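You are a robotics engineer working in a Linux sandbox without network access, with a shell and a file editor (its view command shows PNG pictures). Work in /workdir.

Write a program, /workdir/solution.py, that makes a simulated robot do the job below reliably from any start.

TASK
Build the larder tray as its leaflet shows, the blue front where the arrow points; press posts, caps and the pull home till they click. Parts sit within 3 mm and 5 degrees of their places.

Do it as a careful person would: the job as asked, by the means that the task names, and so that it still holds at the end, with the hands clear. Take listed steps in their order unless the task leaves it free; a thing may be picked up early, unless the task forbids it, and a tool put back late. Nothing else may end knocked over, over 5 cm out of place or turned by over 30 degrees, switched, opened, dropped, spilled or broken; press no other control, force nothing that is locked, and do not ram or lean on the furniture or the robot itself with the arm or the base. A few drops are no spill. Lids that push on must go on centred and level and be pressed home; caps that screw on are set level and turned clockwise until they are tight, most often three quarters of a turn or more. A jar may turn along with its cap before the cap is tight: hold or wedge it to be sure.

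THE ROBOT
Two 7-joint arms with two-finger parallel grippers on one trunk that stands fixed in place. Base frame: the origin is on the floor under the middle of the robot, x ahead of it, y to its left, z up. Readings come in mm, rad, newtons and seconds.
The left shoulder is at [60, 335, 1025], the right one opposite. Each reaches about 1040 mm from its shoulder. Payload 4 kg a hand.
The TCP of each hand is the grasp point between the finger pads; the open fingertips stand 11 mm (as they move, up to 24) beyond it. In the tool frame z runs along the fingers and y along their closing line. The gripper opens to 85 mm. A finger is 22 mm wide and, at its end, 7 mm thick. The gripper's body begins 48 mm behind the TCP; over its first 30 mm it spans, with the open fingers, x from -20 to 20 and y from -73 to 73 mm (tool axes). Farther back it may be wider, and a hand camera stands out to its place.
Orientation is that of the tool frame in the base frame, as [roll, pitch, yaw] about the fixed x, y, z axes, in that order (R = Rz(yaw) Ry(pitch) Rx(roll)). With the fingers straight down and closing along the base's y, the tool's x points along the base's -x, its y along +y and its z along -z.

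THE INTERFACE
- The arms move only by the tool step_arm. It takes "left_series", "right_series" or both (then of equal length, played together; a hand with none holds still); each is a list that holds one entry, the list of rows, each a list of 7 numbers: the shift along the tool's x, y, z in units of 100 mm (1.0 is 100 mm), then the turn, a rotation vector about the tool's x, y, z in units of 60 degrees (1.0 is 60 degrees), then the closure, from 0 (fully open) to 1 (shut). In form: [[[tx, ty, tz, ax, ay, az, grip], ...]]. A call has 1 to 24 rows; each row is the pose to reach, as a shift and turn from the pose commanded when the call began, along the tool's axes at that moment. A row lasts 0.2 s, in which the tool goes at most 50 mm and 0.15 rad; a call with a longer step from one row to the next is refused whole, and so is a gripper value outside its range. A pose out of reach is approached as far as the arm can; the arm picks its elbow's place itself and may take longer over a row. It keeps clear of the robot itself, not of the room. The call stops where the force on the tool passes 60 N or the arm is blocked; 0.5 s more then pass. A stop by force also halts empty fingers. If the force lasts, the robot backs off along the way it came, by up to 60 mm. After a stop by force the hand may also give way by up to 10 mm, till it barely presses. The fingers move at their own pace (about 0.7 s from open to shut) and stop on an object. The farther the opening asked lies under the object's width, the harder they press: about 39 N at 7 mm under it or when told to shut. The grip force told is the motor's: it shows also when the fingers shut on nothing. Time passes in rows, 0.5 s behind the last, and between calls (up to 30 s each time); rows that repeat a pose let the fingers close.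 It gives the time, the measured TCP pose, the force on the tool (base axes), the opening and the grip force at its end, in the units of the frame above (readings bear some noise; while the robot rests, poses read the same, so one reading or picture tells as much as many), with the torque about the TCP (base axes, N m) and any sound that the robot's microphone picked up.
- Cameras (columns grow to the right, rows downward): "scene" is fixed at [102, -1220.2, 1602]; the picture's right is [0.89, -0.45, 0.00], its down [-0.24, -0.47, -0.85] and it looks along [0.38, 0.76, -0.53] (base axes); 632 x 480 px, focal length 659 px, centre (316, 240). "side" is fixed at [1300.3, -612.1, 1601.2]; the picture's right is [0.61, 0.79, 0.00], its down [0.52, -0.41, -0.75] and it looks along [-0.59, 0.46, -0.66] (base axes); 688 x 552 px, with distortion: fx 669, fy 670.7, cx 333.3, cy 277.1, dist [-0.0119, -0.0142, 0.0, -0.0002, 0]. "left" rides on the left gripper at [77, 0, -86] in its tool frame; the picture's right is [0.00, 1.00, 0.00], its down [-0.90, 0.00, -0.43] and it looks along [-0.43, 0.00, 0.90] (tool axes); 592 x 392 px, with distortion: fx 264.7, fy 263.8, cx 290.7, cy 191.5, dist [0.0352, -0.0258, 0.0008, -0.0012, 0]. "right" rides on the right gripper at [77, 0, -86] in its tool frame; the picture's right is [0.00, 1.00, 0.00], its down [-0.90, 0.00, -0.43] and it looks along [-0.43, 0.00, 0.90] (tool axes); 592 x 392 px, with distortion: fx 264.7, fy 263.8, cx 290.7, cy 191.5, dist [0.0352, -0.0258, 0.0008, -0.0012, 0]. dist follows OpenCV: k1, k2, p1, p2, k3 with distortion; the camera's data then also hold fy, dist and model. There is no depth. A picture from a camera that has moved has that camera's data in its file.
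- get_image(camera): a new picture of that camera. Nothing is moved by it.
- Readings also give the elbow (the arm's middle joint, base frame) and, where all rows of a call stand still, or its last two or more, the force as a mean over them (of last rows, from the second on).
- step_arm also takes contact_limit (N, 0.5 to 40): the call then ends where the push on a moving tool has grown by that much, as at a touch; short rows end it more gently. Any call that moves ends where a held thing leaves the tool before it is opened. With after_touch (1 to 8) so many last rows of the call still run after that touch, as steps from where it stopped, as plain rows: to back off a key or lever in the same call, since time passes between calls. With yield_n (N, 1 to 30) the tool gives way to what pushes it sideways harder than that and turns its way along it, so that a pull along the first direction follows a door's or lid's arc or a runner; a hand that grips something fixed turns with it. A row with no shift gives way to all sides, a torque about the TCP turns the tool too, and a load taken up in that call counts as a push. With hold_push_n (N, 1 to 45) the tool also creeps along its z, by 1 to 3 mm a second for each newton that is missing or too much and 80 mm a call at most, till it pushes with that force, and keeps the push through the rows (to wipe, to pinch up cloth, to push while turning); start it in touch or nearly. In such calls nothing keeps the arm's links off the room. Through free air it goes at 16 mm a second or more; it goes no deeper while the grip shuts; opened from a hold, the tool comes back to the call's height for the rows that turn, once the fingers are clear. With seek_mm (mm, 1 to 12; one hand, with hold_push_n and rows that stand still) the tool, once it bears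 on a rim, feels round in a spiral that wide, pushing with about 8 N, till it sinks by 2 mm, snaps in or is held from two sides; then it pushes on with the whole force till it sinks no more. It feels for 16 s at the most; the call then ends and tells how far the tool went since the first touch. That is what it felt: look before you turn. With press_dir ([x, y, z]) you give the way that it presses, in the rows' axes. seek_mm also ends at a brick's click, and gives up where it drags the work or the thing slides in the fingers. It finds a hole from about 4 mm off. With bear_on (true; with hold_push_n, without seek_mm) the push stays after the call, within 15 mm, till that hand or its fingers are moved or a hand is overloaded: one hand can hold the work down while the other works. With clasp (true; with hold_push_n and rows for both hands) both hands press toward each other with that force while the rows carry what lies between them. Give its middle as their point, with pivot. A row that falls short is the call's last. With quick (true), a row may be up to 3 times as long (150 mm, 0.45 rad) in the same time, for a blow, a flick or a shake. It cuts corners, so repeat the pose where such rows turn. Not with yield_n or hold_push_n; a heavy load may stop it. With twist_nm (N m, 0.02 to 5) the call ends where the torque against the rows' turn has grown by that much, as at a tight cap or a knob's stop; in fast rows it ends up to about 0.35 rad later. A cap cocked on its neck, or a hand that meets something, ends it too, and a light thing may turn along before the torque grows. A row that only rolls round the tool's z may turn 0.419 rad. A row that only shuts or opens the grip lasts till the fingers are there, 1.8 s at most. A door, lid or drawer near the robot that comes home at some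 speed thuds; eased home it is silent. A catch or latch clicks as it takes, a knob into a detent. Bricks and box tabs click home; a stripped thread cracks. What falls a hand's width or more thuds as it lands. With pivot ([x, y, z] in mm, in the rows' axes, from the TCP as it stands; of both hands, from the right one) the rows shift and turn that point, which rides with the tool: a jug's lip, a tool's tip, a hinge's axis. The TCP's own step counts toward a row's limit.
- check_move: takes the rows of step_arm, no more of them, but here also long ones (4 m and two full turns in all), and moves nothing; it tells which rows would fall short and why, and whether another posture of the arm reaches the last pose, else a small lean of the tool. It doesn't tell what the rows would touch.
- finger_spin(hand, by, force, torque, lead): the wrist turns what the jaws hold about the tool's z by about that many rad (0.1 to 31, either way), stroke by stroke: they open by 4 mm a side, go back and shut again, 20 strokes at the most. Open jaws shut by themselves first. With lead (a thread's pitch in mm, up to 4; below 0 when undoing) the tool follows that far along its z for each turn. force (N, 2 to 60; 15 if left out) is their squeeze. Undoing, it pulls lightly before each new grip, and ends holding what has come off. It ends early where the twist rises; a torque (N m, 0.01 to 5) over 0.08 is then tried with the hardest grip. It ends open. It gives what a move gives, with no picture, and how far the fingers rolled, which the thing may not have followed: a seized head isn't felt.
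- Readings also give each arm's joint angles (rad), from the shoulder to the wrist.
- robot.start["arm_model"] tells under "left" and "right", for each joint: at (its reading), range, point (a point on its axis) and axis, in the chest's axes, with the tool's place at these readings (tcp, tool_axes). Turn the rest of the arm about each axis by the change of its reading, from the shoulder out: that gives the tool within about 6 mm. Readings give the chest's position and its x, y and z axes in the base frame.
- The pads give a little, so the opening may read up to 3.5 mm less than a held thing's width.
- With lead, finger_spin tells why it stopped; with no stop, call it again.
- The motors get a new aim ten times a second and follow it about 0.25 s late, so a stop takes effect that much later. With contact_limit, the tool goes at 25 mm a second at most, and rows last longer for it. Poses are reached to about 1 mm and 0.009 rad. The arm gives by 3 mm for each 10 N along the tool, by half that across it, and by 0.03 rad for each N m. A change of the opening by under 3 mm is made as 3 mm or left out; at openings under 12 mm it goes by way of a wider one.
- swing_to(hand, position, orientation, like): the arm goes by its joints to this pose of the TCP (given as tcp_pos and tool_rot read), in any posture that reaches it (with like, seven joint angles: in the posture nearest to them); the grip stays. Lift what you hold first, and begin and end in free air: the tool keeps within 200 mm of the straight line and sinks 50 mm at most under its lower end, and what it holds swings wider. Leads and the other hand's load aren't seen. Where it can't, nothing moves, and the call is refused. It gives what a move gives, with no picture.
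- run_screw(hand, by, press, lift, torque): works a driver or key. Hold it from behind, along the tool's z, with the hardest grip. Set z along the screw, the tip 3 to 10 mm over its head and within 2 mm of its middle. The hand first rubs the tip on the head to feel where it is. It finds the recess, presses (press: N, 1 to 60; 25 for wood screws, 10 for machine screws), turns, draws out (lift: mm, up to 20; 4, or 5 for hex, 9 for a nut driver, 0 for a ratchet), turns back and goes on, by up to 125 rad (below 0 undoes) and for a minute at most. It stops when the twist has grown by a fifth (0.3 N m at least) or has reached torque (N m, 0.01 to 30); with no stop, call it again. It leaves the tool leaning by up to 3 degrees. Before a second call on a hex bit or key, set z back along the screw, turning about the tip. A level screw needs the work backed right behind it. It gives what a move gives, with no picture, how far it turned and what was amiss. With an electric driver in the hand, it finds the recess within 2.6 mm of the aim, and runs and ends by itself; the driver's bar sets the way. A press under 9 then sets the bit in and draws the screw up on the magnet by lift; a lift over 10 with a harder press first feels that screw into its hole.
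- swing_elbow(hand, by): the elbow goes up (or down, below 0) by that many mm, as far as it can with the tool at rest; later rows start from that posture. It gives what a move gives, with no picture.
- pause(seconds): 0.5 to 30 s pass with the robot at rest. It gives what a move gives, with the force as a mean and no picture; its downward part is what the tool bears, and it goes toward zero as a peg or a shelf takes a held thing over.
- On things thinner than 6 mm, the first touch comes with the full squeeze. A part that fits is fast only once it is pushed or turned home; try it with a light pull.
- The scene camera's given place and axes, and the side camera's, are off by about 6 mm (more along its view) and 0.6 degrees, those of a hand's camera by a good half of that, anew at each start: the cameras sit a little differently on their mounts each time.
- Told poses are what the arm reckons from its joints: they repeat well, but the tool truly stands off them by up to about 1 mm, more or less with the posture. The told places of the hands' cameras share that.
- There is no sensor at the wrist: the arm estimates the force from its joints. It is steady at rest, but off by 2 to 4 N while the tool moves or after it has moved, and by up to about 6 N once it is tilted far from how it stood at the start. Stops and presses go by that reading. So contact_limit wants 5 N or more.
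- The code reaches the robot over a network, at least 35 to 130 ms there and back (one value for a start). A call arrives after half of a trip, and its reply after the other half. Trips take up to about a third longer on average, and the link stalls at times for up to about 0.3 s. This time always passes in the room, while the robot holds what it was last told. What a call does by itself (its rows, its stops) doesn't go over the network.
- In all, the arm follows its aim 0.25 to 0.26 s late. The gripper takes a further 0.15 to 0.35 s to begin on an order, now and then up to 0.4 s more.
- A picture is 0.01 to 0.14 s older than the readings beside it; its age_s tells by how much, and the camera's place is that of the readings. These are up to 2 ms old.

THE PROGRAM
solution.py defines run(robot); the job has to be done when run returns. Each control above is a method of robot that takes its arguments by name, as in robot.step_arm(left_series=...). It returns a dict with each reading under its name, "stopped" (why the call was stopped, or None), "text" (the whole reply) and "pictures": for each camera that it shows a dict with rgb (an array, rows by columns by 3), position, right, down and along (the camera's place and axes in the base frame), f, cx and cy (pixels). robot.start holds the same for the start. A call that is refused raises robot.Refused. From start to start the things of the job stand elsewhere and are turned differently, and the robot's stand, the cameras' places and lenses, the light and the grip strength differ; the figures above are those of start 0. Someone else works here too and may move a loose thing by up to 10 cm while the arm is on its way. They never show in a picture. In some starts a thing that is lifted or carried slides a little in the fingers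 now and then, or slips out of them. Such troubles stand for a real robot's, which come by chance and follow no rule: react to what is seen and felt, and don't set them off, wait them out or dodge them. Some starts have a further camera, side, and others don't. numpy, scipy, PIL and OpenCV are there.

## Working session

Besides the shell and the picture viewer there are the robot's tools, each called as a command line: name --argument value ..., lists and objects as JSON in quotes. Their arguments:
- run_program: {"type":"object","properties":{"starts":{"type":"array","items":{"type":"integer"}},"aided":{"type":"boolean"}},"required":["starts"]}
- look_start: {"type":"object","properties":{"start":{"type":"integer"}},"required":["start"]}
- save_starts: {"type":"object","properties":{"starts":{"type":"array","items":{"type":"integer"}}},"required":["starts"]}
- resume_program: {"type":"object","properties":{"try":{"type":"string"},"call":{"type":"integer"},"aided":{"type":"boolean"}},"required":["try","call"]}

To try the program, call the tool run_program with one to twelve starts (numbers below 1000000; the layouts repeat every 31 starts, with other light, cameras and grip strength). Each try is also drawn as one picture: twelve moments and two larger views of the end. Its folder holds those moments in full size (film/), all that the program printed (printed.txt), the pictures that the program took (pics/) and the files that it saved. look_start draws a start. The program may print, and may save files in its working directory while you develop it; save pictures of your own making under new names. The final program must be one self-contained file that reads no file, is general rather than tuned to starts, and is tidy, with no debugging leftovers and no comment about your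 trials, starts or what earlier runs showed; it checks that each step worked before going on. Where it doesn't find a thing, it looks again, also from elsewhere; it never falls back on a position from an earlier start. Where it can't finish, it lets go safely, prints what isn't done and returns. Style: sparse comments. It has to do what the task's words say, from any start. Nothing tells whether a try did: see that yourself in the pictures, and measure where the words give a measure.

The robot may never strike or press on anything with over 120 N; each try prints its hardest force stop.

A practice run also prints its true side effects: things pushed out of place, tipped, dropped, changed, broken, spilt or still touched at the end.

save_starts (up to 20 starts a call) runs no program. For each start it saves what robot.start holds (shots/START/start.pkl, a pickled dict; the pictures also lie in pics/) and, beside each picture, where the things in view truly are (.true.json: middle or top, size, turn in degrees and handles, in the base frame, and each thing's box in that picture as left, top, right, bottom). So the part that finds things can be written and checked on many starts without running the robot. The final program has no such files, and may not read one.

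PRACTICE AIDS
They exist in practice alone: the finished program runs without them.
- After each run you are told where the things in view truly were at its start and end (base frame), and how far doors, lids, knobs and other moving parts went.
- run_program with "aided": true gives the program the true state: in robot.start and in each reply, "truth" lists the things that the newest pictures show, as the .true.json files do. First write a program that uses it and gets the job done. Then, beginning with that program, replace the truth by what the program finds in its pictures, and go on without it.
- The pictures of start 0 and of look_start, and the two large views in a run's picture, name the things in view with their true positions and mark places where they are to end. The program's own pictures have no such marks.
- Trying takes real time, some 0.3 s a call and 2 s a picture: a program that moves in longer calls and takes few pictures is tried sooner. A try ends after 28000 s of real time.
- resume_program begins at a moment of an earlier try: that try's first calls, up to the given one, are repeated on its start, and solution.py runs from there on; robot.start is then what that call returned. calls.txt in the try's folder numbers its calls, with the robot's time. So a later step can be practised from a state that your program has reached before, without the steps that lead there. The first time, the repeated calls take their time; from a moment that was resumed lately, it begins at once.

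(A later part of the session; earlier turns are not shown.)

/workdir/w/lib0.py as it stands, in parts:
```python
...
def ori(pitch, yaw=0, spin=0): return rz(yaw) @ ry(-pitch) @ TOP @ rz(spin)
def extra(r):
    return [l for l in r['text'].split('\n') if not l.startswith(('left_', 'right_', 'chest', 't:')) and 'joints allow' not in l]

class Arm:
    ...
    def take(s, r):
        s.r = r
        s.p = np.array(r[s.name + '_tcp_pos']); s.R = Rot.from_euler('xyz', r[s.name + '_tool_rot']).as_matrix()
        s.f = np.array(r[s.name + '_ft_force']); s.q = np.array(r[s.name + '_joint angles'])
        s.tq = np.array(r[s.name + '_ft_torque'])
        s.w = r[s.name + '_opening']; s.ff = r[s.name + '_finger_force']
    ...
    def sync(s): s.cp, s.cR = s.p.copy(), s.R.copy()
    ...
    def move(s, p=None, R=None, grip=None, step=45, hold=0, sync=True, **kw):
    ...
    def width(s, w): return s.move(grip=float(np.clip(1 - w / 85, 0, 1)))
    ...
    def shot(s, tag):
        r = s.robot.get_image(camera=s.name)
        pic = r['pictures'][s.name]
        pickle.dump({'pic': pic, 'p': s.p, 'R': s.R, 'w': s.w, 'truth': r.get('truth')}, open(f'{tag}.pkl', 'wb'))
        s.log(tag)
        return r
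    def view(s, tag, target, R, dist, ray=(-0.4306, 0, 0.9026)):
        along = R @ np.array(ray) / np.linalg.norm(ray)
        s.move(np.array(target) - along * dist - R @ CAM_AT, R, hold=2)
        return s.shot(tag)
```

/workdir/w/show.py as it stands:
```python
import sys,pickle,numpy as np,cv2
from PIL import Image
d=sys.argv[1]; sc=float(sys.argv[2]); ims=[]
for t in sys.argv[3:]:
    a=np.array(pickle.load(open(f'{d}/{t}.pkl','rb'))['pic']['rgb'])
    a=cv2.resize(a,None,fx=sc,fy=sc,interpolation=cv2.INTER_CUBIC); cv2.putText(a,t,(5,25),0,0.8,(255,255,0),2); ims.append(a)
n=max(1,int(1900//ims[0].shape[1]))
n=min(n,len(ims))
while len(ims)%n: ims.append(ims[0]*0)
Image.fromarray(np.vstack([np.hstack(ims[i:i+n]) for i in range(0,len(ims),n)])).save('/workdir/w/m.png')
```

View /workdir/start0/pics/000_side.png

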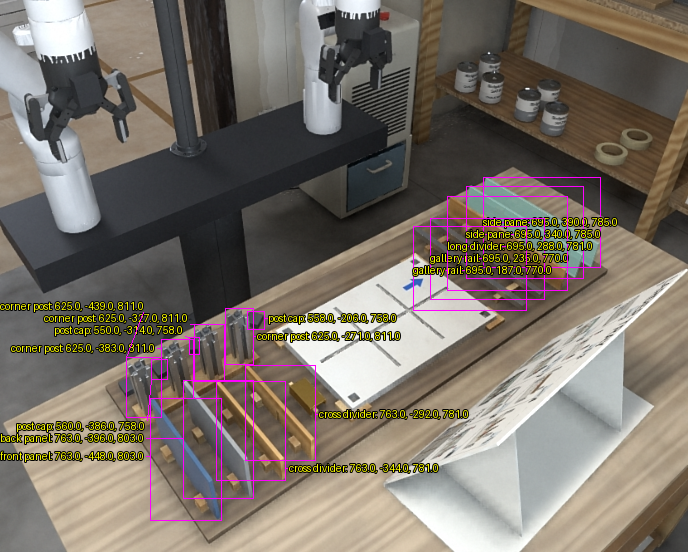

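```bash
cd /workdir; cut -c1-170 runs/007_start0/printed.txt | head -26; tail -5 runs/007_start0/calls.txt | cut -c1-250; wc -l runs/007_start0/calls.txt
```

```text
dict_keys(['stopped', 'text', 't', 'left_tcp_pos', 'left_tool_rot', 'left_ft_force', 'left_ft_torque', 'left_opening', 'left_finger_force', 'left_joint angles', 'left_elb
pause t=154.2 p=[ 622.7 -185.6  878. ] err=[-0.3 -0.6  0. ] rerr=[ 0.03  0.09 -0.1 ] f=[-0.3 -2.1 -1.9] tq=[ 0.16 -0.06  0.13] w=25.9
pause t=155.3 p=[ 622.7 -185.5  878. ] err=[-0.3 -0.5  0. ] rerr=[ 0.03  0.09 -0.1 ] f=[-0.3 -2.1 -2. ] tq=[ 0.15 -0.07  0.13] w=25.9
pause t=156.4 p=[ 622.7 -185.5  878.1] err=[-0.3 -0.5  0.1] rerr=[ 0.03  0.09 -0.1 ] f=[-0.3 -2.1 -2. ] tq=[ 0.15 -0.07  0.13] w=25.9
step t=157.5 p=[ 623.  -184.7  877.6] err=[ 0.   0.  -0.4] rerr=[-0.08  0.09 -0.16] f=[ 0.  -0.9 -2.9] tq=[-0.01 -0.09  0.06] w=25.9
step t=158.5 p=[ 623.  -184.7  877.8] err=[ 0.  -0.3 -0.2] rerr=[ 0.03  0.09 -0.1 ] f=[ 0.  -0.8 -2.8] tq=[-0.02 -0.09  0.05] w=25.9
step t=159.6 p=[ 623.  -184.8  877.7] err=[ 0.  -0.7 -0.3] rerr=[ 0.03  0.09 -0.1 ] f=[ 0.  -0.9 -2.9] tq=[-0.02 -0.1   0.06] w=25.9
step t=160.6 p=[ 623.5 -183.7  877.4] err=[ 0.5  0.1 -0.6] rerr=[-0.08  0.09 -0.16] f=[-1.2 -0.6 -1.5] tq=[-0.04 -0.25  0.07] w=25.9
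step t=161.7 p=[ 623.4 -183.8  878.2] err=[0.4 0.3 0.2] rerr=[ 0.03  0.03 -0.1 ] f=[-0.9 -1.1 -1.6] tq=[ 0.03 -0.16  0.09] w=25.9
step t=162.8 p=[ 623.  -184.7  878.1] err=[ 0.  -0.3  0.1] rerr=[ 0.03  0.03 -0.1 ] f=[-0.6 -1.2 -2.4] tq=[ 0.12 -0.2   0.11] w=25.9
step t=163.8 p=[ 623.  -184.7  878. ] err=[0. 0. 0.] rerr=[ 0.03  0.09 -0.1 ] f=[-0.5 -1.3 -2.3] tq=[ 0.12 -0.17  0.12] w=25.9
step t=164.8 p=[ 623.  -184.7  878.1] err=[-0.3  0.   0.1] rerr=[ 0.03  0.09 -0.1 ] f=[-0.6 -1.2 -2.4] tq=[ 0.1  -0.18  0.11] w=25.9
step t=165.8 p=[ 623.9 -185.3  877.8] err=[ 0.3 -0.6 -0.2] rerr=[ 0.03  0.09 -0.1 ] f=[ 0.  -2.  -1.2] tq=[0.06 0.02 0.13] w=25.9
step t=166.8 p=[ 623.8 -185.2  877.9] err=[-0.1 -0.5 -0.1] rerr=[ 0.03  0.09 -0.1 ] f=[ 0.  -2.  -1.2] tq=[0.07 0.02 0.14] w=25.9
step t=167.9 p=[ 623.8 -185.2  877.9] err=[ 0.2 -0.5 -0.1] rerr=[ 0.03  0.09 -0.1 ] f=[ 0.1 -2.1 -1.2] tq=[0.08 0.02 0.12] w=25.9
step t=168.9 p=[ 623.8 -185.2  877.9] err=[ 0.5 -0.5 -0.1] rerr=[ 0.03  0.09 -0.1 ] f=[ 0.  -2.  -1.2] tq=[0.06 0.02 0.13] w=25.9
step t=169.9 p=[ 623.3 -184.7  878.1] err=[0.3 0.  0.1] rerr=[ 0.03 -0.02 -0.1 ] f=[ 0.1 -3.4 -1. ] tq=[ 0.29 -0.04  0.26] w=25.9
down t=171.0 p=[ 623.2 -184.8  875. ] err=[0.2 0.2 0. ] rerr=[-0.08  0.09 -0.1 ] f=[ 0.5 -1.6 -0.7] tq=[0.02 0.1  0.13] w=25.9
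down t=172.0 p=[ 623.2 -185.   873.6] err=[ 0.2  0.  -0.4] rerr=[ 0.02  0.09 -0.05] f=[ 1.  -0.9 -1.2] tq=[0.07 0.03 0.11] w=25.9
down t=173.1 p=[ 623.2 -184.7  872.6] err=[ 0.2  0.3 -0.4] rerr=[ 0.02  0.09 -0.05] f=[ 1.  -1.4 -1.7] tq=[-0.02  0.15  0.19] w=25.9
down t=174.1 p=[ 623.3 -184.6  872.6] err=[0.3 0.4 0.6] rerr=[ 0.02  0.09 -0.05] f=[ 0.9 -1.4 -1.7] tq=[-0.01  0.12  0.2 ] w=25.9
down t=175.1 p=[ 623.4 -184.8  870.3] err=[0.4 0.2 0.3] rerr=[ 0.02  0.09 -0.05] f=[-0.1 -2.  -1.3] tq=[ 0.23 -0.01  0.18] w=25.9
down t=176.1 p=[ 623.5 -185.   867.6] err=[ 0.5  0.  -0.4] rerr=[-0.08  0.09 -0.1 ] f=[-0.4 -1.6  0.6] tq=[0.09 0.06 0.08] w=25.9
down t=177.2 p=[ 623.4 -185.   866.3] err=[0.4 0.  0.3] rerr=[ 0.02  0.09 -0.05] f=[-0.4 -2.7  0.2] tq=[ 0.29 -0.01  0.32] w=25.9
down t=178.2 p=[ 623.5 -185.1  870.2] err=[ 0.5 -0.1  0.2] rerr=[ 0.03  0.03 -0.1 ] f=[-0.2 -2.6 -0.9] tq=[ 0.21 -0.07 -0.05] w=25.9
down t=179.2 p=[ 623.4 -185.3  874.1] err=[ 0.4 -0.3  0.1] rerr=[ 0.03  0.03 -0.1 ] f=[ 0.  -0.9 -1.5] tq=[ 0.14 -0.16  0.04] w=25.9
130 191.8 s step_arm
131 192.9 s step_arm
132 193.9 s step_arm
133 194.9 s step_arm
134 196.0 s step_arm
134 runs/007_start0/calls.txt
```

```bash
cd /workdir; cat > w/ex5.py <<'E'
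def run(robot):
    R = Arm(robot, 'right'); R.cp = np.array([623, -185, 878.]); R.cR = ori(30)
    def lg(tag):
        tr = [t for t in R.r.get('truth', []) if t['name'] == 'corner post'][:1]
        print(f"{tag} t={R.r['t']} p={R.p} rerr={np.degrees(Rot.from_matrix(R.R @ R.cR.T).as_rotvec())} f={R.f} w={R.w}", [(t['foot_top_z'][0], t['tilt']) for t in tr], R.r['stopped'] or '', *extra(R.r))
    c = np.array([622.9, -180.2, 0])
    for d in [(0, 0), (0, .7), (0, -.7), (.7, 0), (-.7, 0), (0, 1.4), (0, -1.4), (1.4, 0), (-1.4, 0), (0, 2.5)]:
        R.move(c + (*d, 867), hold=1); lg(f'over {d}')
        R.move(c + (*d, 858), step=2, hold=1); lg('   in')
        R.move(c + (*d, 867), step=5)
    for d in [(2, 2), (-2, -1.5)]:
        R.move(c + (*d, 865), hold=1); lg(f'over {d}')
        r = robot.step_arm(right_series=[[[0, 0, 0, 0, 0, 0, 1.0]] * 3], hold_push_n=8, seek_mm=5, press_dir=[float(v) for v in R.cR.T @ (0, 0, -1)])
        R.take(r); lg('seek'); R.sync()
        R.move(R.cp + (0, 0, 867 - R.cp[2]), step=5, hold=1); lg('up')
        R.move(c + (0, 0, 868), ori(30), hold=1); lg('back')
    R.move(c + (0, 0, 858), step=2, hold=1); lg('in')
    for z in (856, 854, 852, 850, 848, 846):
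        R.move(c + (0, 0, z), step=2, hold=1); lg(f'press {z}')
        if R.f[2] > 40: break
    R.shot('pressed')
E
cat w/lib0.py w/ex5.py > solution.py
```

```text
(no output)
```

resume_program --try "006_start0" --call 93 --aided true

```text
start 0: the program ran to its end; ended at 231 s after 46 calls; force stops 0; side effects: wp post0 is still touched; picture: runs/008_start0/film.png
truly, at the start (base frame, mm): side pane middle [695.0, 390.0, 785.0], turned 0.0 degrees; gallery rail middle [695.0, 235.0, 770.0], turned 0.0 degrees; side pane middle [695.0, 340.0, 785.0], turned 0.0 degrees; gallery rail middle [695.0, 187.0, 770.0], turned 0.0 degrees; front panel middle [763.0, -448.0, 803.0], turned -90.0 degrees; back panel middle [763.0, -396.0, 803.0], turned -90.0 degrees; long divider middle [695.0, 288.0, 781.0], turned 0.0 degrees; cross divider middle [763.0, -344.0, 781.0], turned -90.0 degrees; cross divider middle [763.0, -292.0, 781.0], turned -90.0 degrees; corner post middle [625.0, -271.0, 811.0], turned -90.0 degrees; post cap middle [550.0, -314.0, 758.0], turned -34.0 degrees; corner post middle [625.0, -327.0, 811.0], turned -90.0 degrees; post cap middle [558.0, -206.0, 758.0], turned 123.0 degrees; corner post middle [625.0, -383.0, 811.0], turned -90.0 degrees; post cap middle [560.0, -386.0, 758.0], turned -90.0 degrees; corner post middle [625.0, -439.0, 811.0], turned -90.0 degrees
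truly, at the end (base frame, mm): side pane middle [695.0, 390.0, 785.0], turned 0.0 degrees; gallery rail middle [695.0, 235.0, 770.0], turned 0.0 degrees; side pane middle [695.0, 340.0, 785.0], turned 0.0 degrees; gallery rail middle [695.0, 187.0, 770.0], turned 0.0 degrees; front panel middle [763.0, -448.0, 803.0], turned -90.0 degrees; back panel middle [763.0, -396.0, 803.0], turned -90.0 degrees; long divider middle [695.0, 288.0, 781.0], turned 0.0 degrees; cross divider middle [763.0, -344.0, 781.0], turned -90.0 degrees; cross divider middle [763.0, -292.0, 781.0], turned -90.0 degrees; corner post middle [627.0, -187.0, 825.0], turned -91.0 degrees; post cap middle [550.0, -314.0, 758.0], turned -34.0 degrees; corner post middle [625.0, -327.0, 811.0], turned -90.0 degrees; post cap middle [558.0, -206.0, 758.0], turned 123.0 degrees; corner post middle [625.0, -383.0, 811.0], turned -90.0 degrees; post cap middle [560.0, -386.0, 758.0], turned -90.0 degrees; corner post middle [625.0, -439.0, 811.0], turned -90.0 degrees
180.7  866.8] rerr=[ 0.03 -0.02 -0.1 ] f=[ 1.9 -0.7 -2.2] w=25.9 [(772.0, 0)] 
   in t=187.2 p=[ 622.3 -180.1  858. ] rerr=[ 0.03 -0.02 -0.1 ] f=[-0.1 -0.7 -1.1] w=25.9 [(763.0, 0)] 
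over (0, 2.5) t=189.2 p=[ 623.2 -177.4  866.6] rerr=[-0.08  0.09 -0.16] f=[ 1.  -3.9 -0.6] w=25.9 [(772.0, 0)] 
   in t=191.1 p=[ 623.6 -178.   862.9] rerr=[ 0.18  0.09 -0.13] f=[-2.7 -1.8  8. ] w=25.9 [(768.0, 0)] 
over (2, 2) t=193.2 p=[ 624.9 -178.2  865. ] rerr=[-0.03  0.09 -0.13] f=[ 1.6 -0.7 -1.9] w=25.9 [(770.0, 0)] 
seek t=198.7 p=[ 621.2 -181.4  853.1] rerr=[ 0.43 -0.08 -0.21] f=[ 0.5 -2.   1.2] w=25.9 [(758.0, 1)] stopped in row 3 (right hand): it sank and bears again, or is held from two sides; the commanded pose is now the measured one the right tool went since the first touch: [-3.8, -3.1, -9.9] stopped in row 3 (right hand): it sank and bears again, or is held from two sides; the commanded pose is now the measured one
up t=200.1 p=[ 621.1 -180.5  866.8] rerr=[-0.   -0.    0.06] f=[ 1.2 -1.7 -1.8] w=25.9 [(772.0, 1)] 
back t=201.1 p=[ 623.  -179.2  867. ] rerr=[-0.28 -0.31 -0.16] f=[-1.7 -0.4 -1.3] w=25.9 [(772.0, 1)] 
over (-2, -1.5) t=202.2 p=[ 620.9 -181.1  865.1] rerr=[-0.28 -0.31 -0.16] f=[ 0.6  0.1 -0.8] w=25.9 [(770.0, 1)] 
seek t=220.2 p=[ 621.  -184.5  851.1] rerr=[ 1.31 -1.12  0.32] f=[5.  6.  7.4] w=25.9 [(758.0, 2)]  the right tool went since the first touch: [-0.3, -3.7, -1.9]
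up t=221.9 p=[ 618.  -184.4  859.2] rerr=[-0.29  0.92 -0.  ] f=[ 1.3  4.4 -3.9] w=25.9 [(765.0, 3)] 
back t=223.1 p=[ 620.3 -185.6  861.5] rerr=[-1.58  1.23 -0.49] f=[0.2 0.2 0. ] w=25.9 [(768.0, 2)] 
in t=224.9 p=[ 622.1 -185.8  861. ] rerr=[-1.13  0.72 -0.64] f=[ 0.   0.1 14.3] w=25.9 [(768.0, 1)] 
press 856 t=225.9 p=[ 622.3 -185.8  860.9] rerr=[-1.22  0.61 -0.58] f=[-0.3  0.4 16.3] w=25.9 [(768.0, 1)] 
press 854 t=226.9 p=[ 622.5 -186.   860.8] rerr=[-1.02  0.32 -0.59] f=[-1.1  1.1 19.8] w=25.9 [(768.0, 1)] 
press 852 t=228.0 p=[ 624.  -185.8  860.2] rerr=[-1.02 -0.02 -0.59] f=[-0.8 -0.5 22.7] w=25.9 [(768.0, 2)] 
press 850 t=229.0 p=[ 624.8 -185.8  859.6] rerr=[-1.12 -0.19 -0.65] f=[ 0.8 -0.1 24.2] w=25.9 [(767.0, 2)] 
press 848 t=230.0 p=[ 624.9 -186.   858.1] rerr=[-1.07 -0.42 -0.62] f=[ 0.   0.  24.6] w=25.9 [(767.0, 2)] 
press 846 t=231.0 p=[ 625.2 -186.1  856.6] rerr=[-1.07 -0.42 -0.74] f=[-0.6 -0.5 24.4] w=25.9 [(767.0, 2)] 
pressed t=231.0 p=[ 625.2 -186.1  856.6] err=[ 2.3 -5.9 10.6] rerr=[-1.07 -0.42 -0.74] f=[-0.6 -0.5 24.4] tq=[-0.01 -0.66  0.06] w=25.9 ff=38.7
```

```bash
cd /workdir; cut -c1-400 runs/008_start0/printed.txt | head -24
```

```text
over (0, 0) t=154.1 p=[ 623.2 -180.7  867.1] rerr=[-0.08  0.09 -0.1 ] f=[-0.3  0.  -2.5] w=25.9 [(772.0, 0)] 
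   in t=155.9 p=[ 622.9 -180.5  857.9] rerr=[-0.08  0.09 -0.1 ] f=[ 1.2 -0.8 -1.6] w=25.9 [(763.0, 0)] 
over (0, 0.7) t=157.9 p=[ 623.  -180.3  866.8] rerr=[ 0.02  0.09 -0.1 ] f=[-0.6 -1.  -0.8] w=25.9 [(772.0, 0)] 
   in t=159.8 p=[ 622.9 -179.6  857.7] rerr=[-0.08  0.09 -0.16] f=[ 1.2 -2.7  0.4] w=25.9 [(763.0, 0)] 
over (0, -0.7) t=161.8 p=[ 623.4 -181.1  866.6] rerr=[ 0.02  0.09 -0.1 ] f=[ 0.2 -1.6 -0.2] w=25.9 [(771.0, 0)] 
   in t=163.6 p=[ 623.4 -180.6  857.7] rerr=[ 0.08  0.09 -0.07] f=[ 1.2 -1.2 -1.4] w=25.9 [(762.0, 0)] 
over (0.7, 0) t=165.7 p=[ 624.1 -179.9  866.5] rerr=[-0.08  0.09 -0.16] f=[ 1.2 -0.1 -2. ] w=25.9 [(771.0, 0)] 
   in t=167.5 p=[ 623.9 -180.3  858.1] rerr=[ 0.02  0.09 -0.1 ] f=[ 0.5 -1.6  0.5] w=25.9 [(763.0, 0)] 
over (-0.7, 0) t=169.6 p=[ 622.6 -180.   866.8] rerr=[-0.03 -0.02 -0.13] f=[-1.  -1.1 -2.6] w=25.9 [(771.0, 0)] 
   in t=171.4 p=[ 622.6 -180.2  858.7] rerr=[-0.08 -0.19 -0.16] f=[ 0.8 -3.1 -2.8] w=25.9 [(763.0, 0)] 
over (0, 1.4) t=173.5 p=[ 622.9 -178.9  866.8] rerr=[-0.08  0.15 -0.16] f=[ 1.6 -2.5 -0.9] w=25.9 [(772.0, 0)] 
   in t=175.3 p=[ 623.1 -179.2  857.5] rerr=[-0.28 -0.02 -0.16] f=[-0.7 -3.1 -2.1] w=25.9 [(762.0, 0)] 
over (0, -1.4) t=177.5 p=[ 622.8 -181.   866.8] rerr=[ 0.03 -0.02 -0.1 ] f=[ 0.2 -2.1 -1.2] w=25.9 [(772.0, 0)] 
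   in t=179.4 p=[ 622.9 -181.7  863. ] rerr=[ 0.03  0.09 -0.21] f=[-2.5 -1.5 10.4] w=25.9 [(768.0, 0)] 
over (1.4, 0) t=181.4 p=[ 624.6 -180.7  866.2] rerr=[-0.08  0.09 -0.16] f=[ 0.5 -0.7 -0.5] w=25.9 [(771.0, 0)] 
   in t=183.3 p=[ 624.8 -180.3  863.1] rerr=[-0.03 -0.02 -0.25] f=[-0.3 -0.6  9.5] w=25.9 [(768.0, 0)] 
over (-1.4, 0) t=185.3 p=[ 622.  -180.7  866.8] rerr=[ 0.03 -0.02 -0.1 ] f=[ 1.9 -0.7 -2.2] w=25.9 [(772.0, 0)] 
   in t=187.2 p=[ 622.3 -180.1  858. ] rerr=[ 0.03 -0.02 -0.1 ] f=[-0.1 -0.7 -1.1] w=25.9 [(763.0, 0)] 
over (0, 2.5) t=189.2 p=[ 623.2 -177.4  866.6] rerr=[-0.08  0.09 -0.16] f=[ 1.  -3.9 -0.6] w=25.9 [(772.0, 0)] 
   in t=191.1 p=[ 623.6 -178.   862.9] rerr=[ 0.18  0.09 -0.13] f=[-2.7 -1.8  8. ] w=25.9 [(768.0, 0)] 
over (2, 2) t=193.2 p=[ 624.9 -178.2  865. ] rerr=[-0.03  0.09 -0.13] f=[ 1.6 -0.7 -1.9] w=25.9 [(770.0, 0)] 
seek t=198.7 p=[ 621.2 -181.4  853.1] rerr=[ 0.43 -0.08 -0.21] f=[ 0.5 -2.   1.2] w=25.9 [(758.0, 1)] stopped in row 3 (right hand): it sank and bears again, or is held from two sides; the commanded pose is now the measured one the right tool went since the first touch: [-3.8, -3.1, -9.9] stopped in row 3 (right hand): it sank and bears again, or is held from two sides; the commanded pose is now t
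up t=200.1 p=[ 621.1 -180.5  866.8] rerr=[-0.   -0.    0.06] f=[ 1.2 -1.7 -1.8] w=25.9 [(772.0, 1)] 
back t=201.1 p=[ 623.  -179.2  867. ] rerr=[-0.28 -0.31 -0.16] f=[-1.7 -0.4 -1.3] w=25.9 [(772.0, 1)] 
```

```bash
cd /workdir; ls runs/006_start0/*.pkl | xargs -n1 basename | tr '\n' ' '; python3 w/show.py runs/006_start0 1.6 lrack0 lrack1 lrack2 rrack0 rrack1 rrack2 2>&1 | tail -1
```

```text
bottom.pkl grip.pkl held.pkl lc0.pkl lc1.pkl lc2.pkl lc3.pkl lc4.pkl lc5.pkl lift.pkl ls0.pkl ls1.pkl ls2.pkl ls3.pkl ls4.pkl over.pkl over2.pkl post_top.pkl post_top2.pkl pre.pkl rack0.pkl rack1.pkl rack2.pkl rc0.pkl rc1.pkl rc2.pkl rc3.pkl rc4.pkl rc5.pkl rs0.pkl rs1.pkl rs2.pkl rs3.pkl rs4.pkl side.pkl side_low.pkl FileNotFoundError: [Errno 2] No such file or directory: 'runs/006_start0/lrack0.pkl'
```

```bash
cd /workdir; python3 w/show.py runs/006_start0 1.6 rack0 rack1 rack2 side over2 rc0; cat w/ex3.py | head -50
```

```text
def run(robot):
    L = Arm(robot, 'left'); R = Arm(robot, 'right')
    L.home(); R.home()
    yc = -35
    for A, sg in ((L, 1), (R, -1)):
        n = A.name[0]
        A.move([600, yc + sg * 100, 980], ori(25))
        A.view(n + 'c0', [715, yc, 770], ori(25), 290)
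        for i, sp in enumerate((0, 60, 120, -60, -120)):
            A.move([640, yc + sg * 40, 920], ori(8, 0, sp), hold=2); A.shot(f'{n}s{i}')
        A.move([640, yc + sg * 40, 920], ori(8, 0, 0))
        A.view(n + 'c1', [715, yc, 770], ori(55), 260)
        A.view(n + 'c2', [715, yc, 770], ori(40, -sg * 70), 260)
        A.view(n + 'c3', [780, yc + sg * 120, 770], ori(35), 170)
        A.view(n + 'c4', [650, yc + sg * 120, 770], ori(25), 170)
        A.view(n + 'c5', [715, yc - sg * 100, 770], ori(40, -sg * 30), 200)
        A.move([600, yc + sg * 100, 980], ori(25))
        if sg > 0:
            A.view('rack0', [695, yc + 330, 780], ori(25), 330)
            A.view('rack1', [600, yc + 270, 780], ori(40), 190)
            A.view('rack2', [695, yc + 320, 780], ori(65, 60), 230)
        A.move([520, sg * 335, 1020], ori(25))
    y = yc - 236
    R.move([560, y, 950], ori(0))
    R.view('post_top', [625, y, 861], ori(0), 60, ray=(0, 0, 1))
    R.view('post_top2', [625, y - 28, 861], ori(0), 70, ray=(-.2, 0, 1))
    R.move([550, y, 950], ori(30))
    R.width(45)
    R.move([623, y, 920], ori(30))
    R.move([623, y, 850], ori(30), hold=2); R.shot('pre')
    R.width(0); R.shot('grip')
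    R.move([623, y, 900], step=10, hold=2); R.shot('lift')
    R.move([623, y, 1000]); R.move([600, -100, 1150], hold=2); R.shot('held')
    print([t for t in R.r['truth'] if t['centre'][2] > 900])
    L.move([560, 200, 1200], ori(90, -90))
    L.view('side', [600, -100, 1110], ori(90, -90), 160, ray=(-0.1, 0, 1))
    L.view('side_low', [600, -100, 1075], ori(90, -90), 130, ray=(0, 0, 1))
    R.move(R=rx(70) @ ori(30), hold=2)
    L.shot('bottom')
    R.move(R=ori(30))
    L.move([560, 200, 1200]); L.move([520, 335, 1020], ori(25))
    R.move([623, yc - 150, 900], hold=2); R.shot('over')
    R.move([623, yc - 150, 878], hold=2); R.shot('over2')
```

View /workdir/w/m.png

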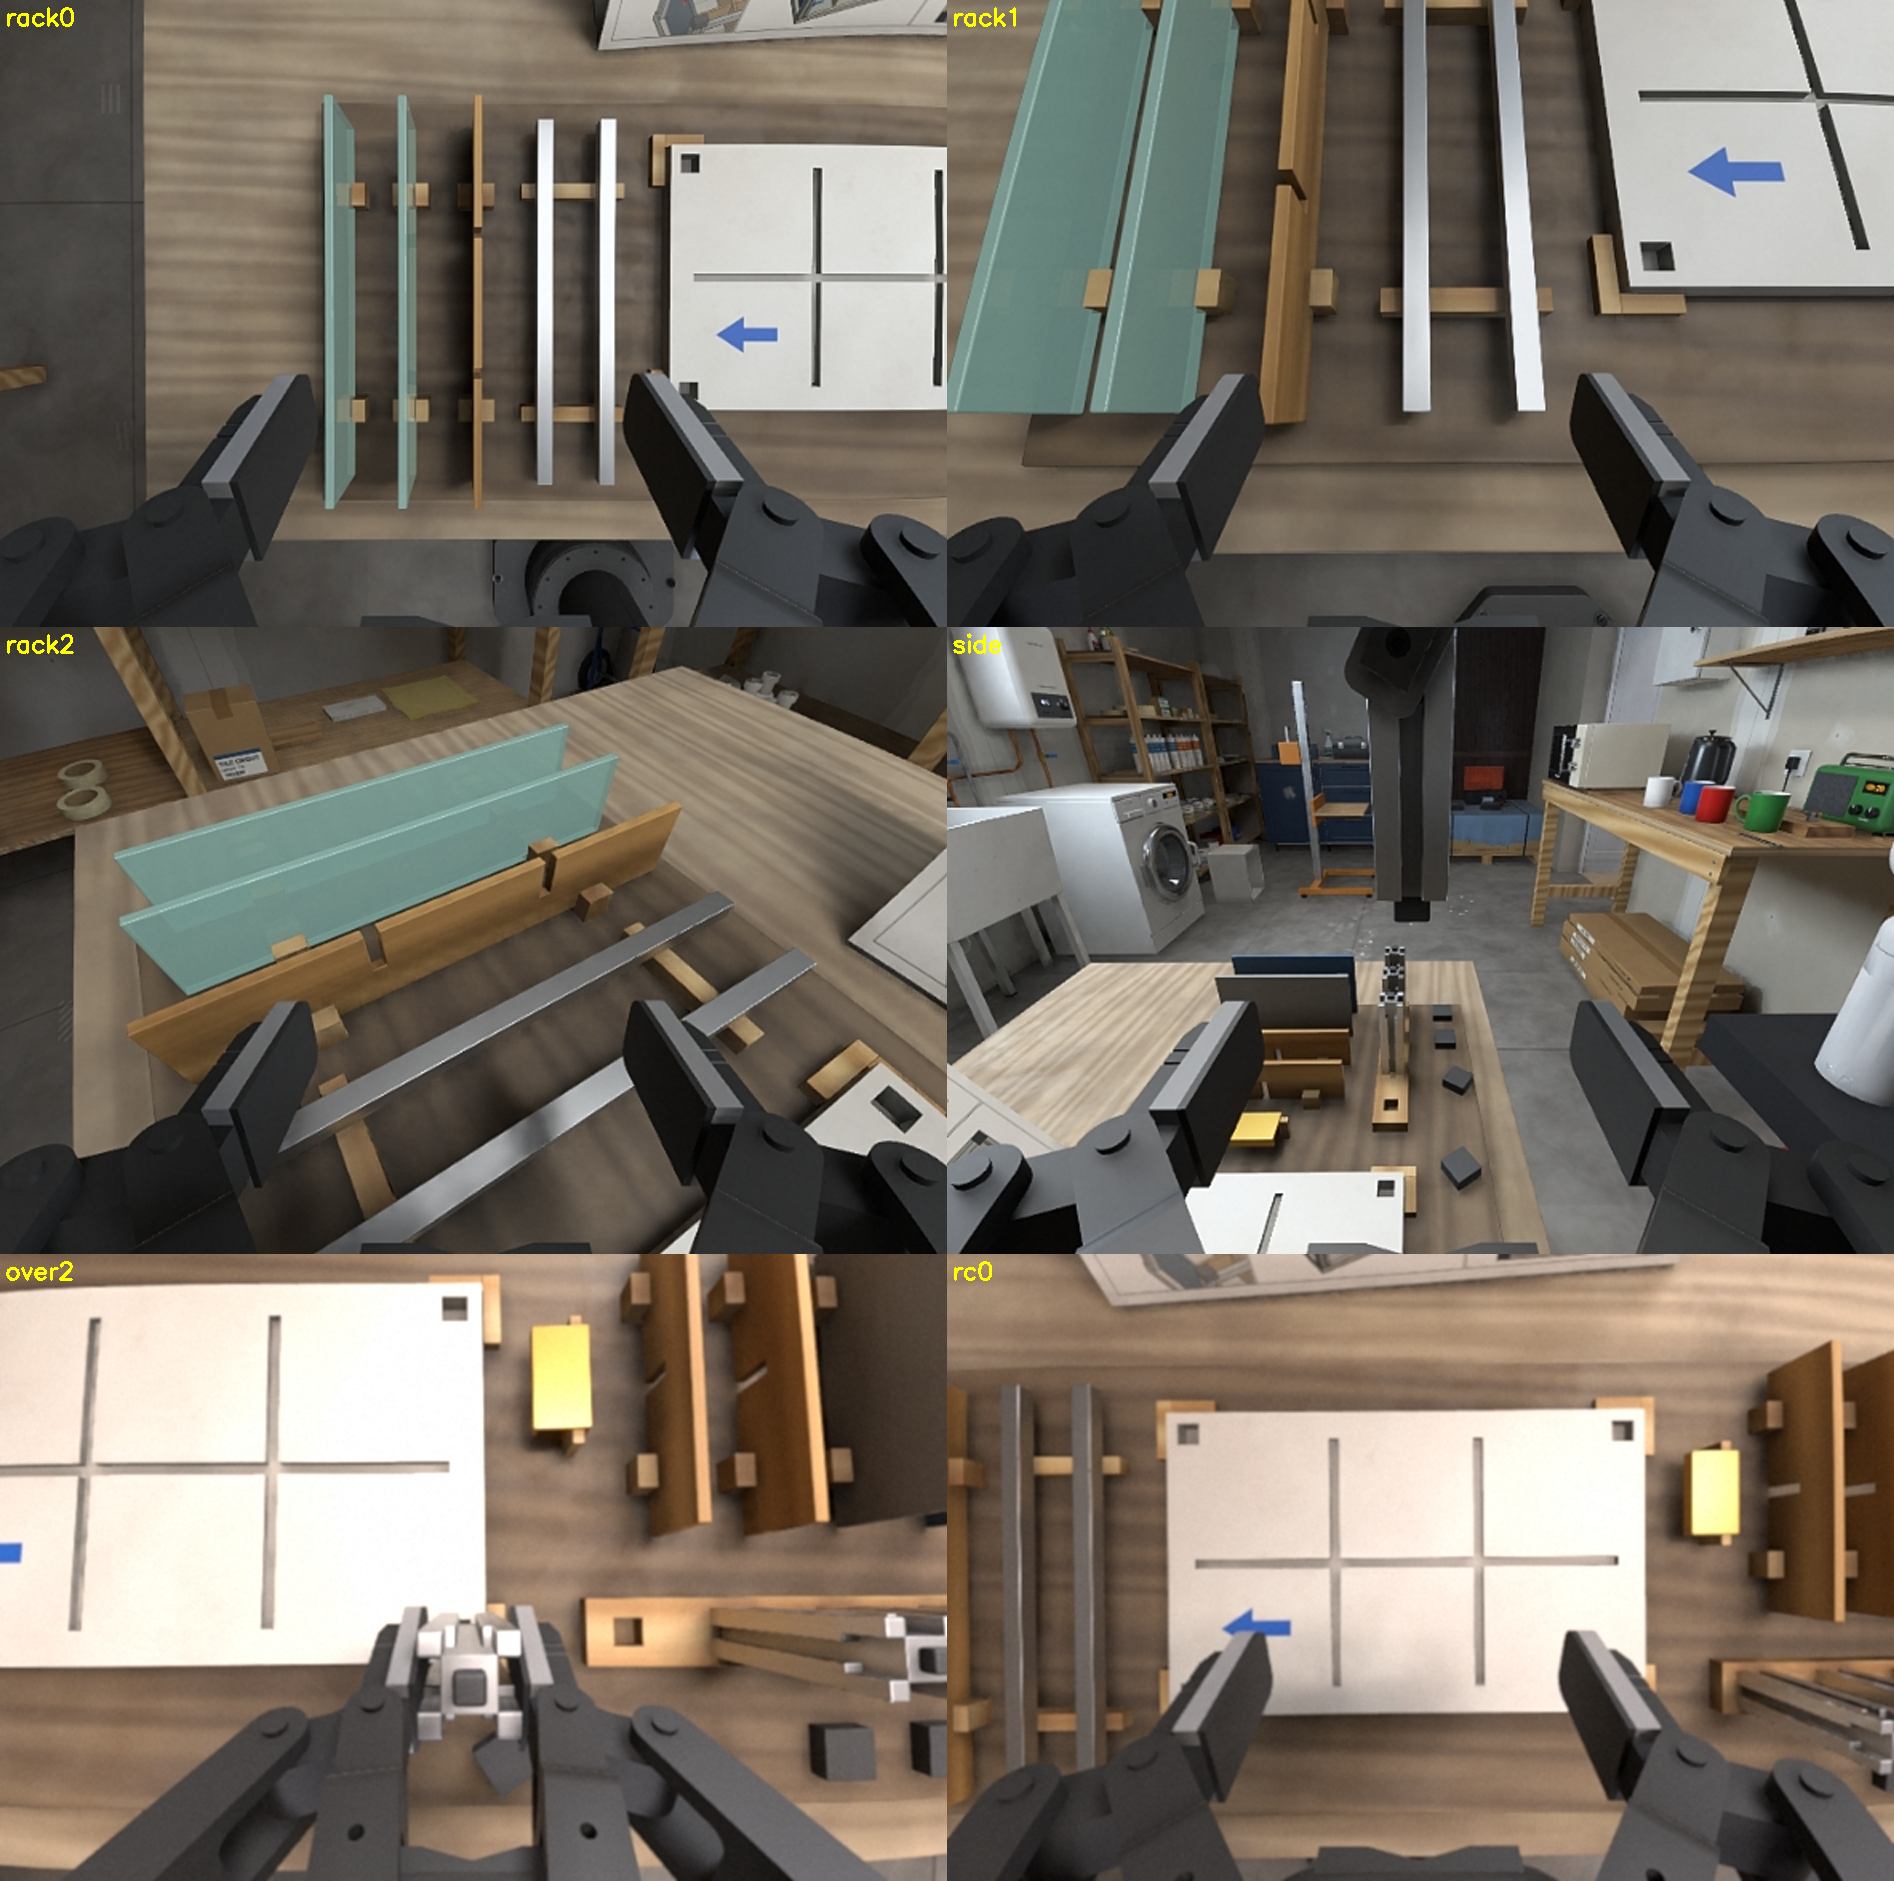

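```bash
cd /workdir
cat > w/ex6.py <<'E'
def run(robot):
    R = Arm(robot, 'right'); R.cp = np.array([623, -185, 878.]); R.cR = ori(30)
    L = Arm(robot, 'left')
    def lg(tag):
        tr = [t for t in R.r.get('truth', []) if t['name'] == 'corner post'][:1]
        print(f"{tag} t={R.r['t']} p={R.p} f={R.f} w={R.w}", [(t['centre'], t['tilt']) for t in tr], R.r['stopped'] or '', *extra(R.r))
    c = np.array([622.9, -180.2, 0])
    R.move(c + (0, 0, 867), hold=1)
    for z in (858, 853, 850, 847, 844):
        R.move(c + (0, 0, z), step=2, hold=1); lg(f'in {z}')
    R.move(c + (0, 0, 853), step=5)
    R.width(45); lg('open')
    R.move(c + (0, 0, 925)); R.width(0); R.shot('top')
    edge = ori(30) @ np.array([-11, 0, 24.2])
    p0 = np.array([625, -180.5, 871]) - edge
    for dz in (3, 0, -2, -4, -6, -8, -10, -12, -14, -16, -18):
        R.move(p0 + (0, 0, dz), step=5, hold=1); lg(f'press {dz}')
        if R.f[2] > 45 or 'click' in R.r['text']: break
    R.shot('pressing')
    R.move(p0 + (0, 0, 40)); lg('up'); R.shot('pressed')
    R.width(85)
    R.move([680, -240, 960], ori(25))
    R.view('pull0', [759, -238, 779], ori(25), 150)
    R.move([720, -238, 930], ori(25))
    R.move([690, -130, 930], ori(55, -90))
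    R.move([600, -330, 1050], ori(25)); R.move([500, -400, 1050], ori(25))
    L.move([600, 0, 1000], ori(60, -60))
    L.view('pull1', [759, -238, 775], ori(75, -75), 200, ray=(-.1, 0, 1))
    L.move([600, 0, 1000], ori(60, -60))
    L.move([560, 250, 1200], ori(90, -90))
    R.move([600, -100, 1150], ori(0)); R.width(25)
    L.view('g0', [620, -100, 1220], ori(90, -90), 250, ray=(-0.2, 0, 1))
    R.move([600, -100, 1150], ori(0, 90), hold=2); L.shot('g1')
    R.move([600, -100, 1150], ori(0, -90), hold=2); L.shot('g2')
    R.width(85); L.shot('g3')
E
cat w/lib0.py w/ex6.py > solution.py
```

```text
(no output)
```

resume_program --try "006_start0" --call 93 --aided true

```text
start 0: the program ran to its end; ended at 219 s after 48 calls; force stops 1, the hardest at 60 N; side effects: none; picture: runs/009_start0/film.png
truly, at the start (base frame, mm): side pane middle [695.0, 390.0, 785.0], turned 0.0 degrees; gallery rail middle [695.0, 235.0, 770.0], turned 0.0 degrees; side pane middle [695.0, 340.0, 785.0], turned 0.0 degrees; gallery rail middle [695.0, 187.0, 770.0], turned 0.0 degrees; front panel middle [763.0, -448.0, 803.0], turned -90.0 degrees; back panel middle [763.0, -396.0, 803.0], turned -90.0 degrees; long divider middle [695.0, 288.0, 781.0], turned 0.0 degrees; cross divider middle [763.0, -344.0, 781.0], turned -90.0 degrees; cross divider middle [763.0, -292.0, 781.0], turned -90.0 degrees; corner post middle [625.0, -271.0, 811.0], turned -90.0 degrees; post cap middle [550.0, -314.0, 758.0], turned -34.0 degrees; corner post middle [625.0, -327.0, 811.0], turned -90.0 degrees; post cap middle [558.0, -206.0, 758.0], turned 123.0 degrees; corner post middle [625.0, -383.0, 811.0], turned -90.0 degrees; post cap middle [560.0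, -386.0, 758.0], turned -90.0 degrees; corner post middle [625.0, -439.0, 811.0], turned -90.0 degrees
truly, at the end (base frame, mm): side pane middle [695.0, 389.0, 785.0], turned 0.0 degrees; gallery rail middle [695.0, 235.0, 770.0], turned 0.0 degrees; side pane middle [695.0, 339.0, 785.0], turned 0.0 degrees; gallery rail middle [695.0, 187.0, 770.0], turned 0.0 degrees; front panel middle [763.0, -449.0, 803.0], turned -90.0 degrees; back panel middle [763.0, -397.0, 803.0], turned -90.0 degrees; long divider middle [695.0, 287.0, 781.0], turned 0.0 degrees; cross divider middle [763.0, -345.0, 781.0], turned -90.0 degrees; cross divider middle [763.0, -293.0, 781.0], turned -90.0 degrees; corner post middle [626.0, -180.0, 814.0], turned -90.0 degrees; post cap middle [550.0, -314.0, 758.0], turned -34.0 degrees; corner post middle [625.0, -327.0, 811.0], turned -90.0 degrees; post cap middle [558.0, -206.0, 758.0], turned 123.0 degrees; corner post middle [625.0, -383.0, 811.0], turned -90.0 degrees; post cap middle [560.0, -386.0, 758.0], turned -90.0 degrees; corner post middle [625.0, -439.0, 811.0], turned -90.0 degrees
=0.1  right hand out of reach, approached as far as the arm can: row 4 (row 4: joint 7 at its end (1 is at the shoulder); short by 7.0 mm and 0.105 rad)
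STOP t=198.7 p=[ 719.5 -109.   791.9] err=[-7.42  9.29 42.81] rerr=[3.17 0.99 1.3 ] f=[-2.9 -5.4  2.3] tq=[ 0.35 -0.17  0.56] w=85.2 ff=0.0 stopped in row 8 (left hand): the force on the tool passed its limit at 60 N (the readings are from after the stop); the commanded pose is now the measured one stops so far: 1, the hardest at 60 N stopped in row 8 (left hand): the force on the tool passed its limit at 60 N (the readings are from after the stop); the commanded pose is now the measured one
pull1 t=198.7 p=[ 719.5 -109.   791.9] err=[0. 0. 0.] rerr=[0. 0. 0.] f=[-2.9 -5.4  2.3] tq=[ 0.35 -0.17  0.56] w=85.2 ff=0.0 stopped in row 8 (left hand): the force on the tool passed its limit at 60 N (the readings are from after the stop); the commanded pose is now the measured one stops so far: 1, the hardest at 60 N stopped in row 8 (left hand): the force on the tool passed its limit at 60 N (the readings are from after the stop); the commanded pose is now the measured one
STOP t=206.8 p=[ 588.7 -133.9 1138.6] err=[-11.3 -33.9 -11.4] rerr=[ 0.08 -2.92 -0.28] f=[ 0.  -0.6 -1. ] tq=[ 0.01 -0.03  0.07] w=85.2 ff=0.1  right hand out of reach, approached as far as the arm can: row 8 (row 8: joint 6, 7 at its end (1 is at the shoulder); short by 37.0 mm and 0.052 rad) stops so far: 1, the hardest at 60 N
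g0 t=210.4 p=[ 619.6   64.3 1190.1] err=[-0.4   5.15 -1.93] rerr=[-0.48 -0.15 -0.1 ] f=[-3.9 -4.7  0.3] tq=[0.   0.06 0.39] w=85.2 ff=0.0  stops so far: 1, the hardest at 60 N
g1 t=210.4 p=[ 619.6   64.3 1190.1] err=[-0.4   5.15 -1.93] rerr=[-0.48 -0.15 -0.1 ] f=[-3.9 -4.7  0.3] tq=[0.   0.06 0.39] w=85.2 ff=0.0  stops so far: 1, the hardest at 60 N
STOP t=217.5 p=[ 598.5 -100.5 1149.6] err=[-1.5 -0.5 -0.4] rerr=[  0.04  -0.41 105.26] f=[-0.3  1.1  1.1] tq=[-0.05 -0.05  0.03] w=24.8 ff=0.0  right hand out of reach, approached as far as the arm can: row 9 (row 9: joint 6, 7 at its end (1 is at the shoulder); short by 1.0 mm and 0.052 rad) stops so far: 1, the hardest at 60 N
g2 t=210.4 p=[ 619.6   64.3 1190.1] err=[-0.4   5.15 -1.93] rerr=[-0.48 -0.15 -0.1 ] f=[-3.9 -4.7  0.3] tq=[0.   0.06 0.39] w=85.2 ff=0.0  stops so far: 1, the hardest at 60 N
g3 t=210.4 p=[ 619.6   64.3 1190.1] err=[-0.4   5.15 -1.93] rerr=[-0.48 -0.15 -0.1 ] f=[-3.9 -4.7  0.3] tq=[0.   0.06 0.39] w=85.2 ff=0.0  stops so far: 1, the hardest at 60 N
```

```bash
cd /workdir; cut -c1-300 runs/009_start0/printed.txt | head -20; python3 w/show.py runs/009_start0 1.6 top pressed pull0 pull1 g0 g1 g2 g3
```

```text
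in 858 t=155.9 p=[ 622.9 -180.5  857.9] f=[ 1.2 -0.8 -1.6] w=25.9 [([625.0, -180.0, 819.0], 0)] 
in 853 t=157.3 p=[ 623.1 -180.5  853.5] f=[ 0.7 -0.9  1.4] w=25.9 [([625.0, -180.0, 815.0], 0)] 
in 850 t=158.5 p=[ 623.3 -180.5  853.5] f=[-0.5 -1.   6.6] w=25.9 [([625.0, -180.0, 815.0], 0)] 
in 847 t=159.7 p=[ 623.2 -180.5  853.4] f=[-0.8 -2.2 11.7] w=25.9 [([625.0, -180.0, 815.0], 0)] 
in 844 t=161.0 p=[ 624.3 -180.4  853. ] f=[-2.  -2.5 15.4] w=25.9 [([626.0, -180.0, 815.0], 1)] 
open t=163.2 p=[ 622.9 -180.6  853. ] f=[-0.6 -0.2 -1.5] w=45.1 [([624.0, -180.0, 815.0], 0)] 
top t=165.7 p=[ 622.6 -180.1  925. ] err=[-0.3  0.1  0. ] rerr=[-0.02  0.03 -0.13] f=[-0.3  0.2  1.7] tq=[-0.05  0.12 -0.1 ] w=0.0 ff=31.6 
press 3 t=167.7 p=[ 622.  -180.5  900.7] f=[-0.1 -3.3 -0.1] w=0.0 [([624.0, -180.0, 815.0], 0)] 
press 0 t=168.7 p=[ 622.4 -180.5  897.5] f=[ 0.6 -2.3 -0.2] w=0.0 [([624.0, -180.0, 815.0], 0)] 
press -2 t=169.7 p=[ 622.8 -180.5  897.4] f=[-1.6 -1.2  2. ] w=0.0 [([624.0, -180.0, 815.0], 0)] 
press -4 t=170.8 p=[ 623.6 -180.3  897.1] f=[-0.8 -0.4  5. ] w=0.0 [([625.0, -180.0, 815.0], 1)] 
press -6 t=171.8 p=[ 623.8 -180.5  897.1] f=[ 0.2 -0.8  4.9] w=0.0 [([625.0, -180.0, 815.0], 1)] 
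press -8 t=172.8 p=[ 624.  -181.1  897.1] f=[-0.3 -1.3  9. ] w=0.0 [([625.0, -180.0, 815.0], 1)] 
press -10 t=173.8 p=[ 624.4 -181.1  897. ] f=[-1.  -1.9 13.3] w=0.0 [([625.0, -180.0, 815.0], 1)] 
press -12 t=174.9 p=[ 625.8 -180.4  896.6] f=[-1.4 -1.7 17.5] w=0.0 [([626.0, -180.0, 814.0], 2)] 
press -14 t=175.9 p=[ 625.7 -181.2  896.6] f=[-1.  -2.2 21.4] w=0.0 [([626.0, -180.0, 814.0], 2)] 
press -16 t=176.9 p=[ 623.4 -181.   895.8] f=[-4.2 -1.2 25.3] w=0.0 [([625.0, -180.0, 814.0], 0)]  heard: snap
press -18 t=177.9 p=[ 623.5 -181.1  895.8] f=[-6.3 -1.2 28.5] w=0.0 [([625.0, -180.0, 814.0], 0)] 
pressing t=177.9 p=[ 623.5 -181.1  895.8] err=[ 1.07 -0.6  16.34] rerr=[ 0.52 -0.83 -0.15] f=[-6.3 -1.2 28.5] tq=[ 0.08  0.25 -0.01] w=0.0 ff=28.8 
up t=179.1 p=[ 622.5 -180.2  938.5] f=[-0.4 -0.6 -3.5] w=0.0 [([625.0, -180.0, 814.0], 0)] 
```

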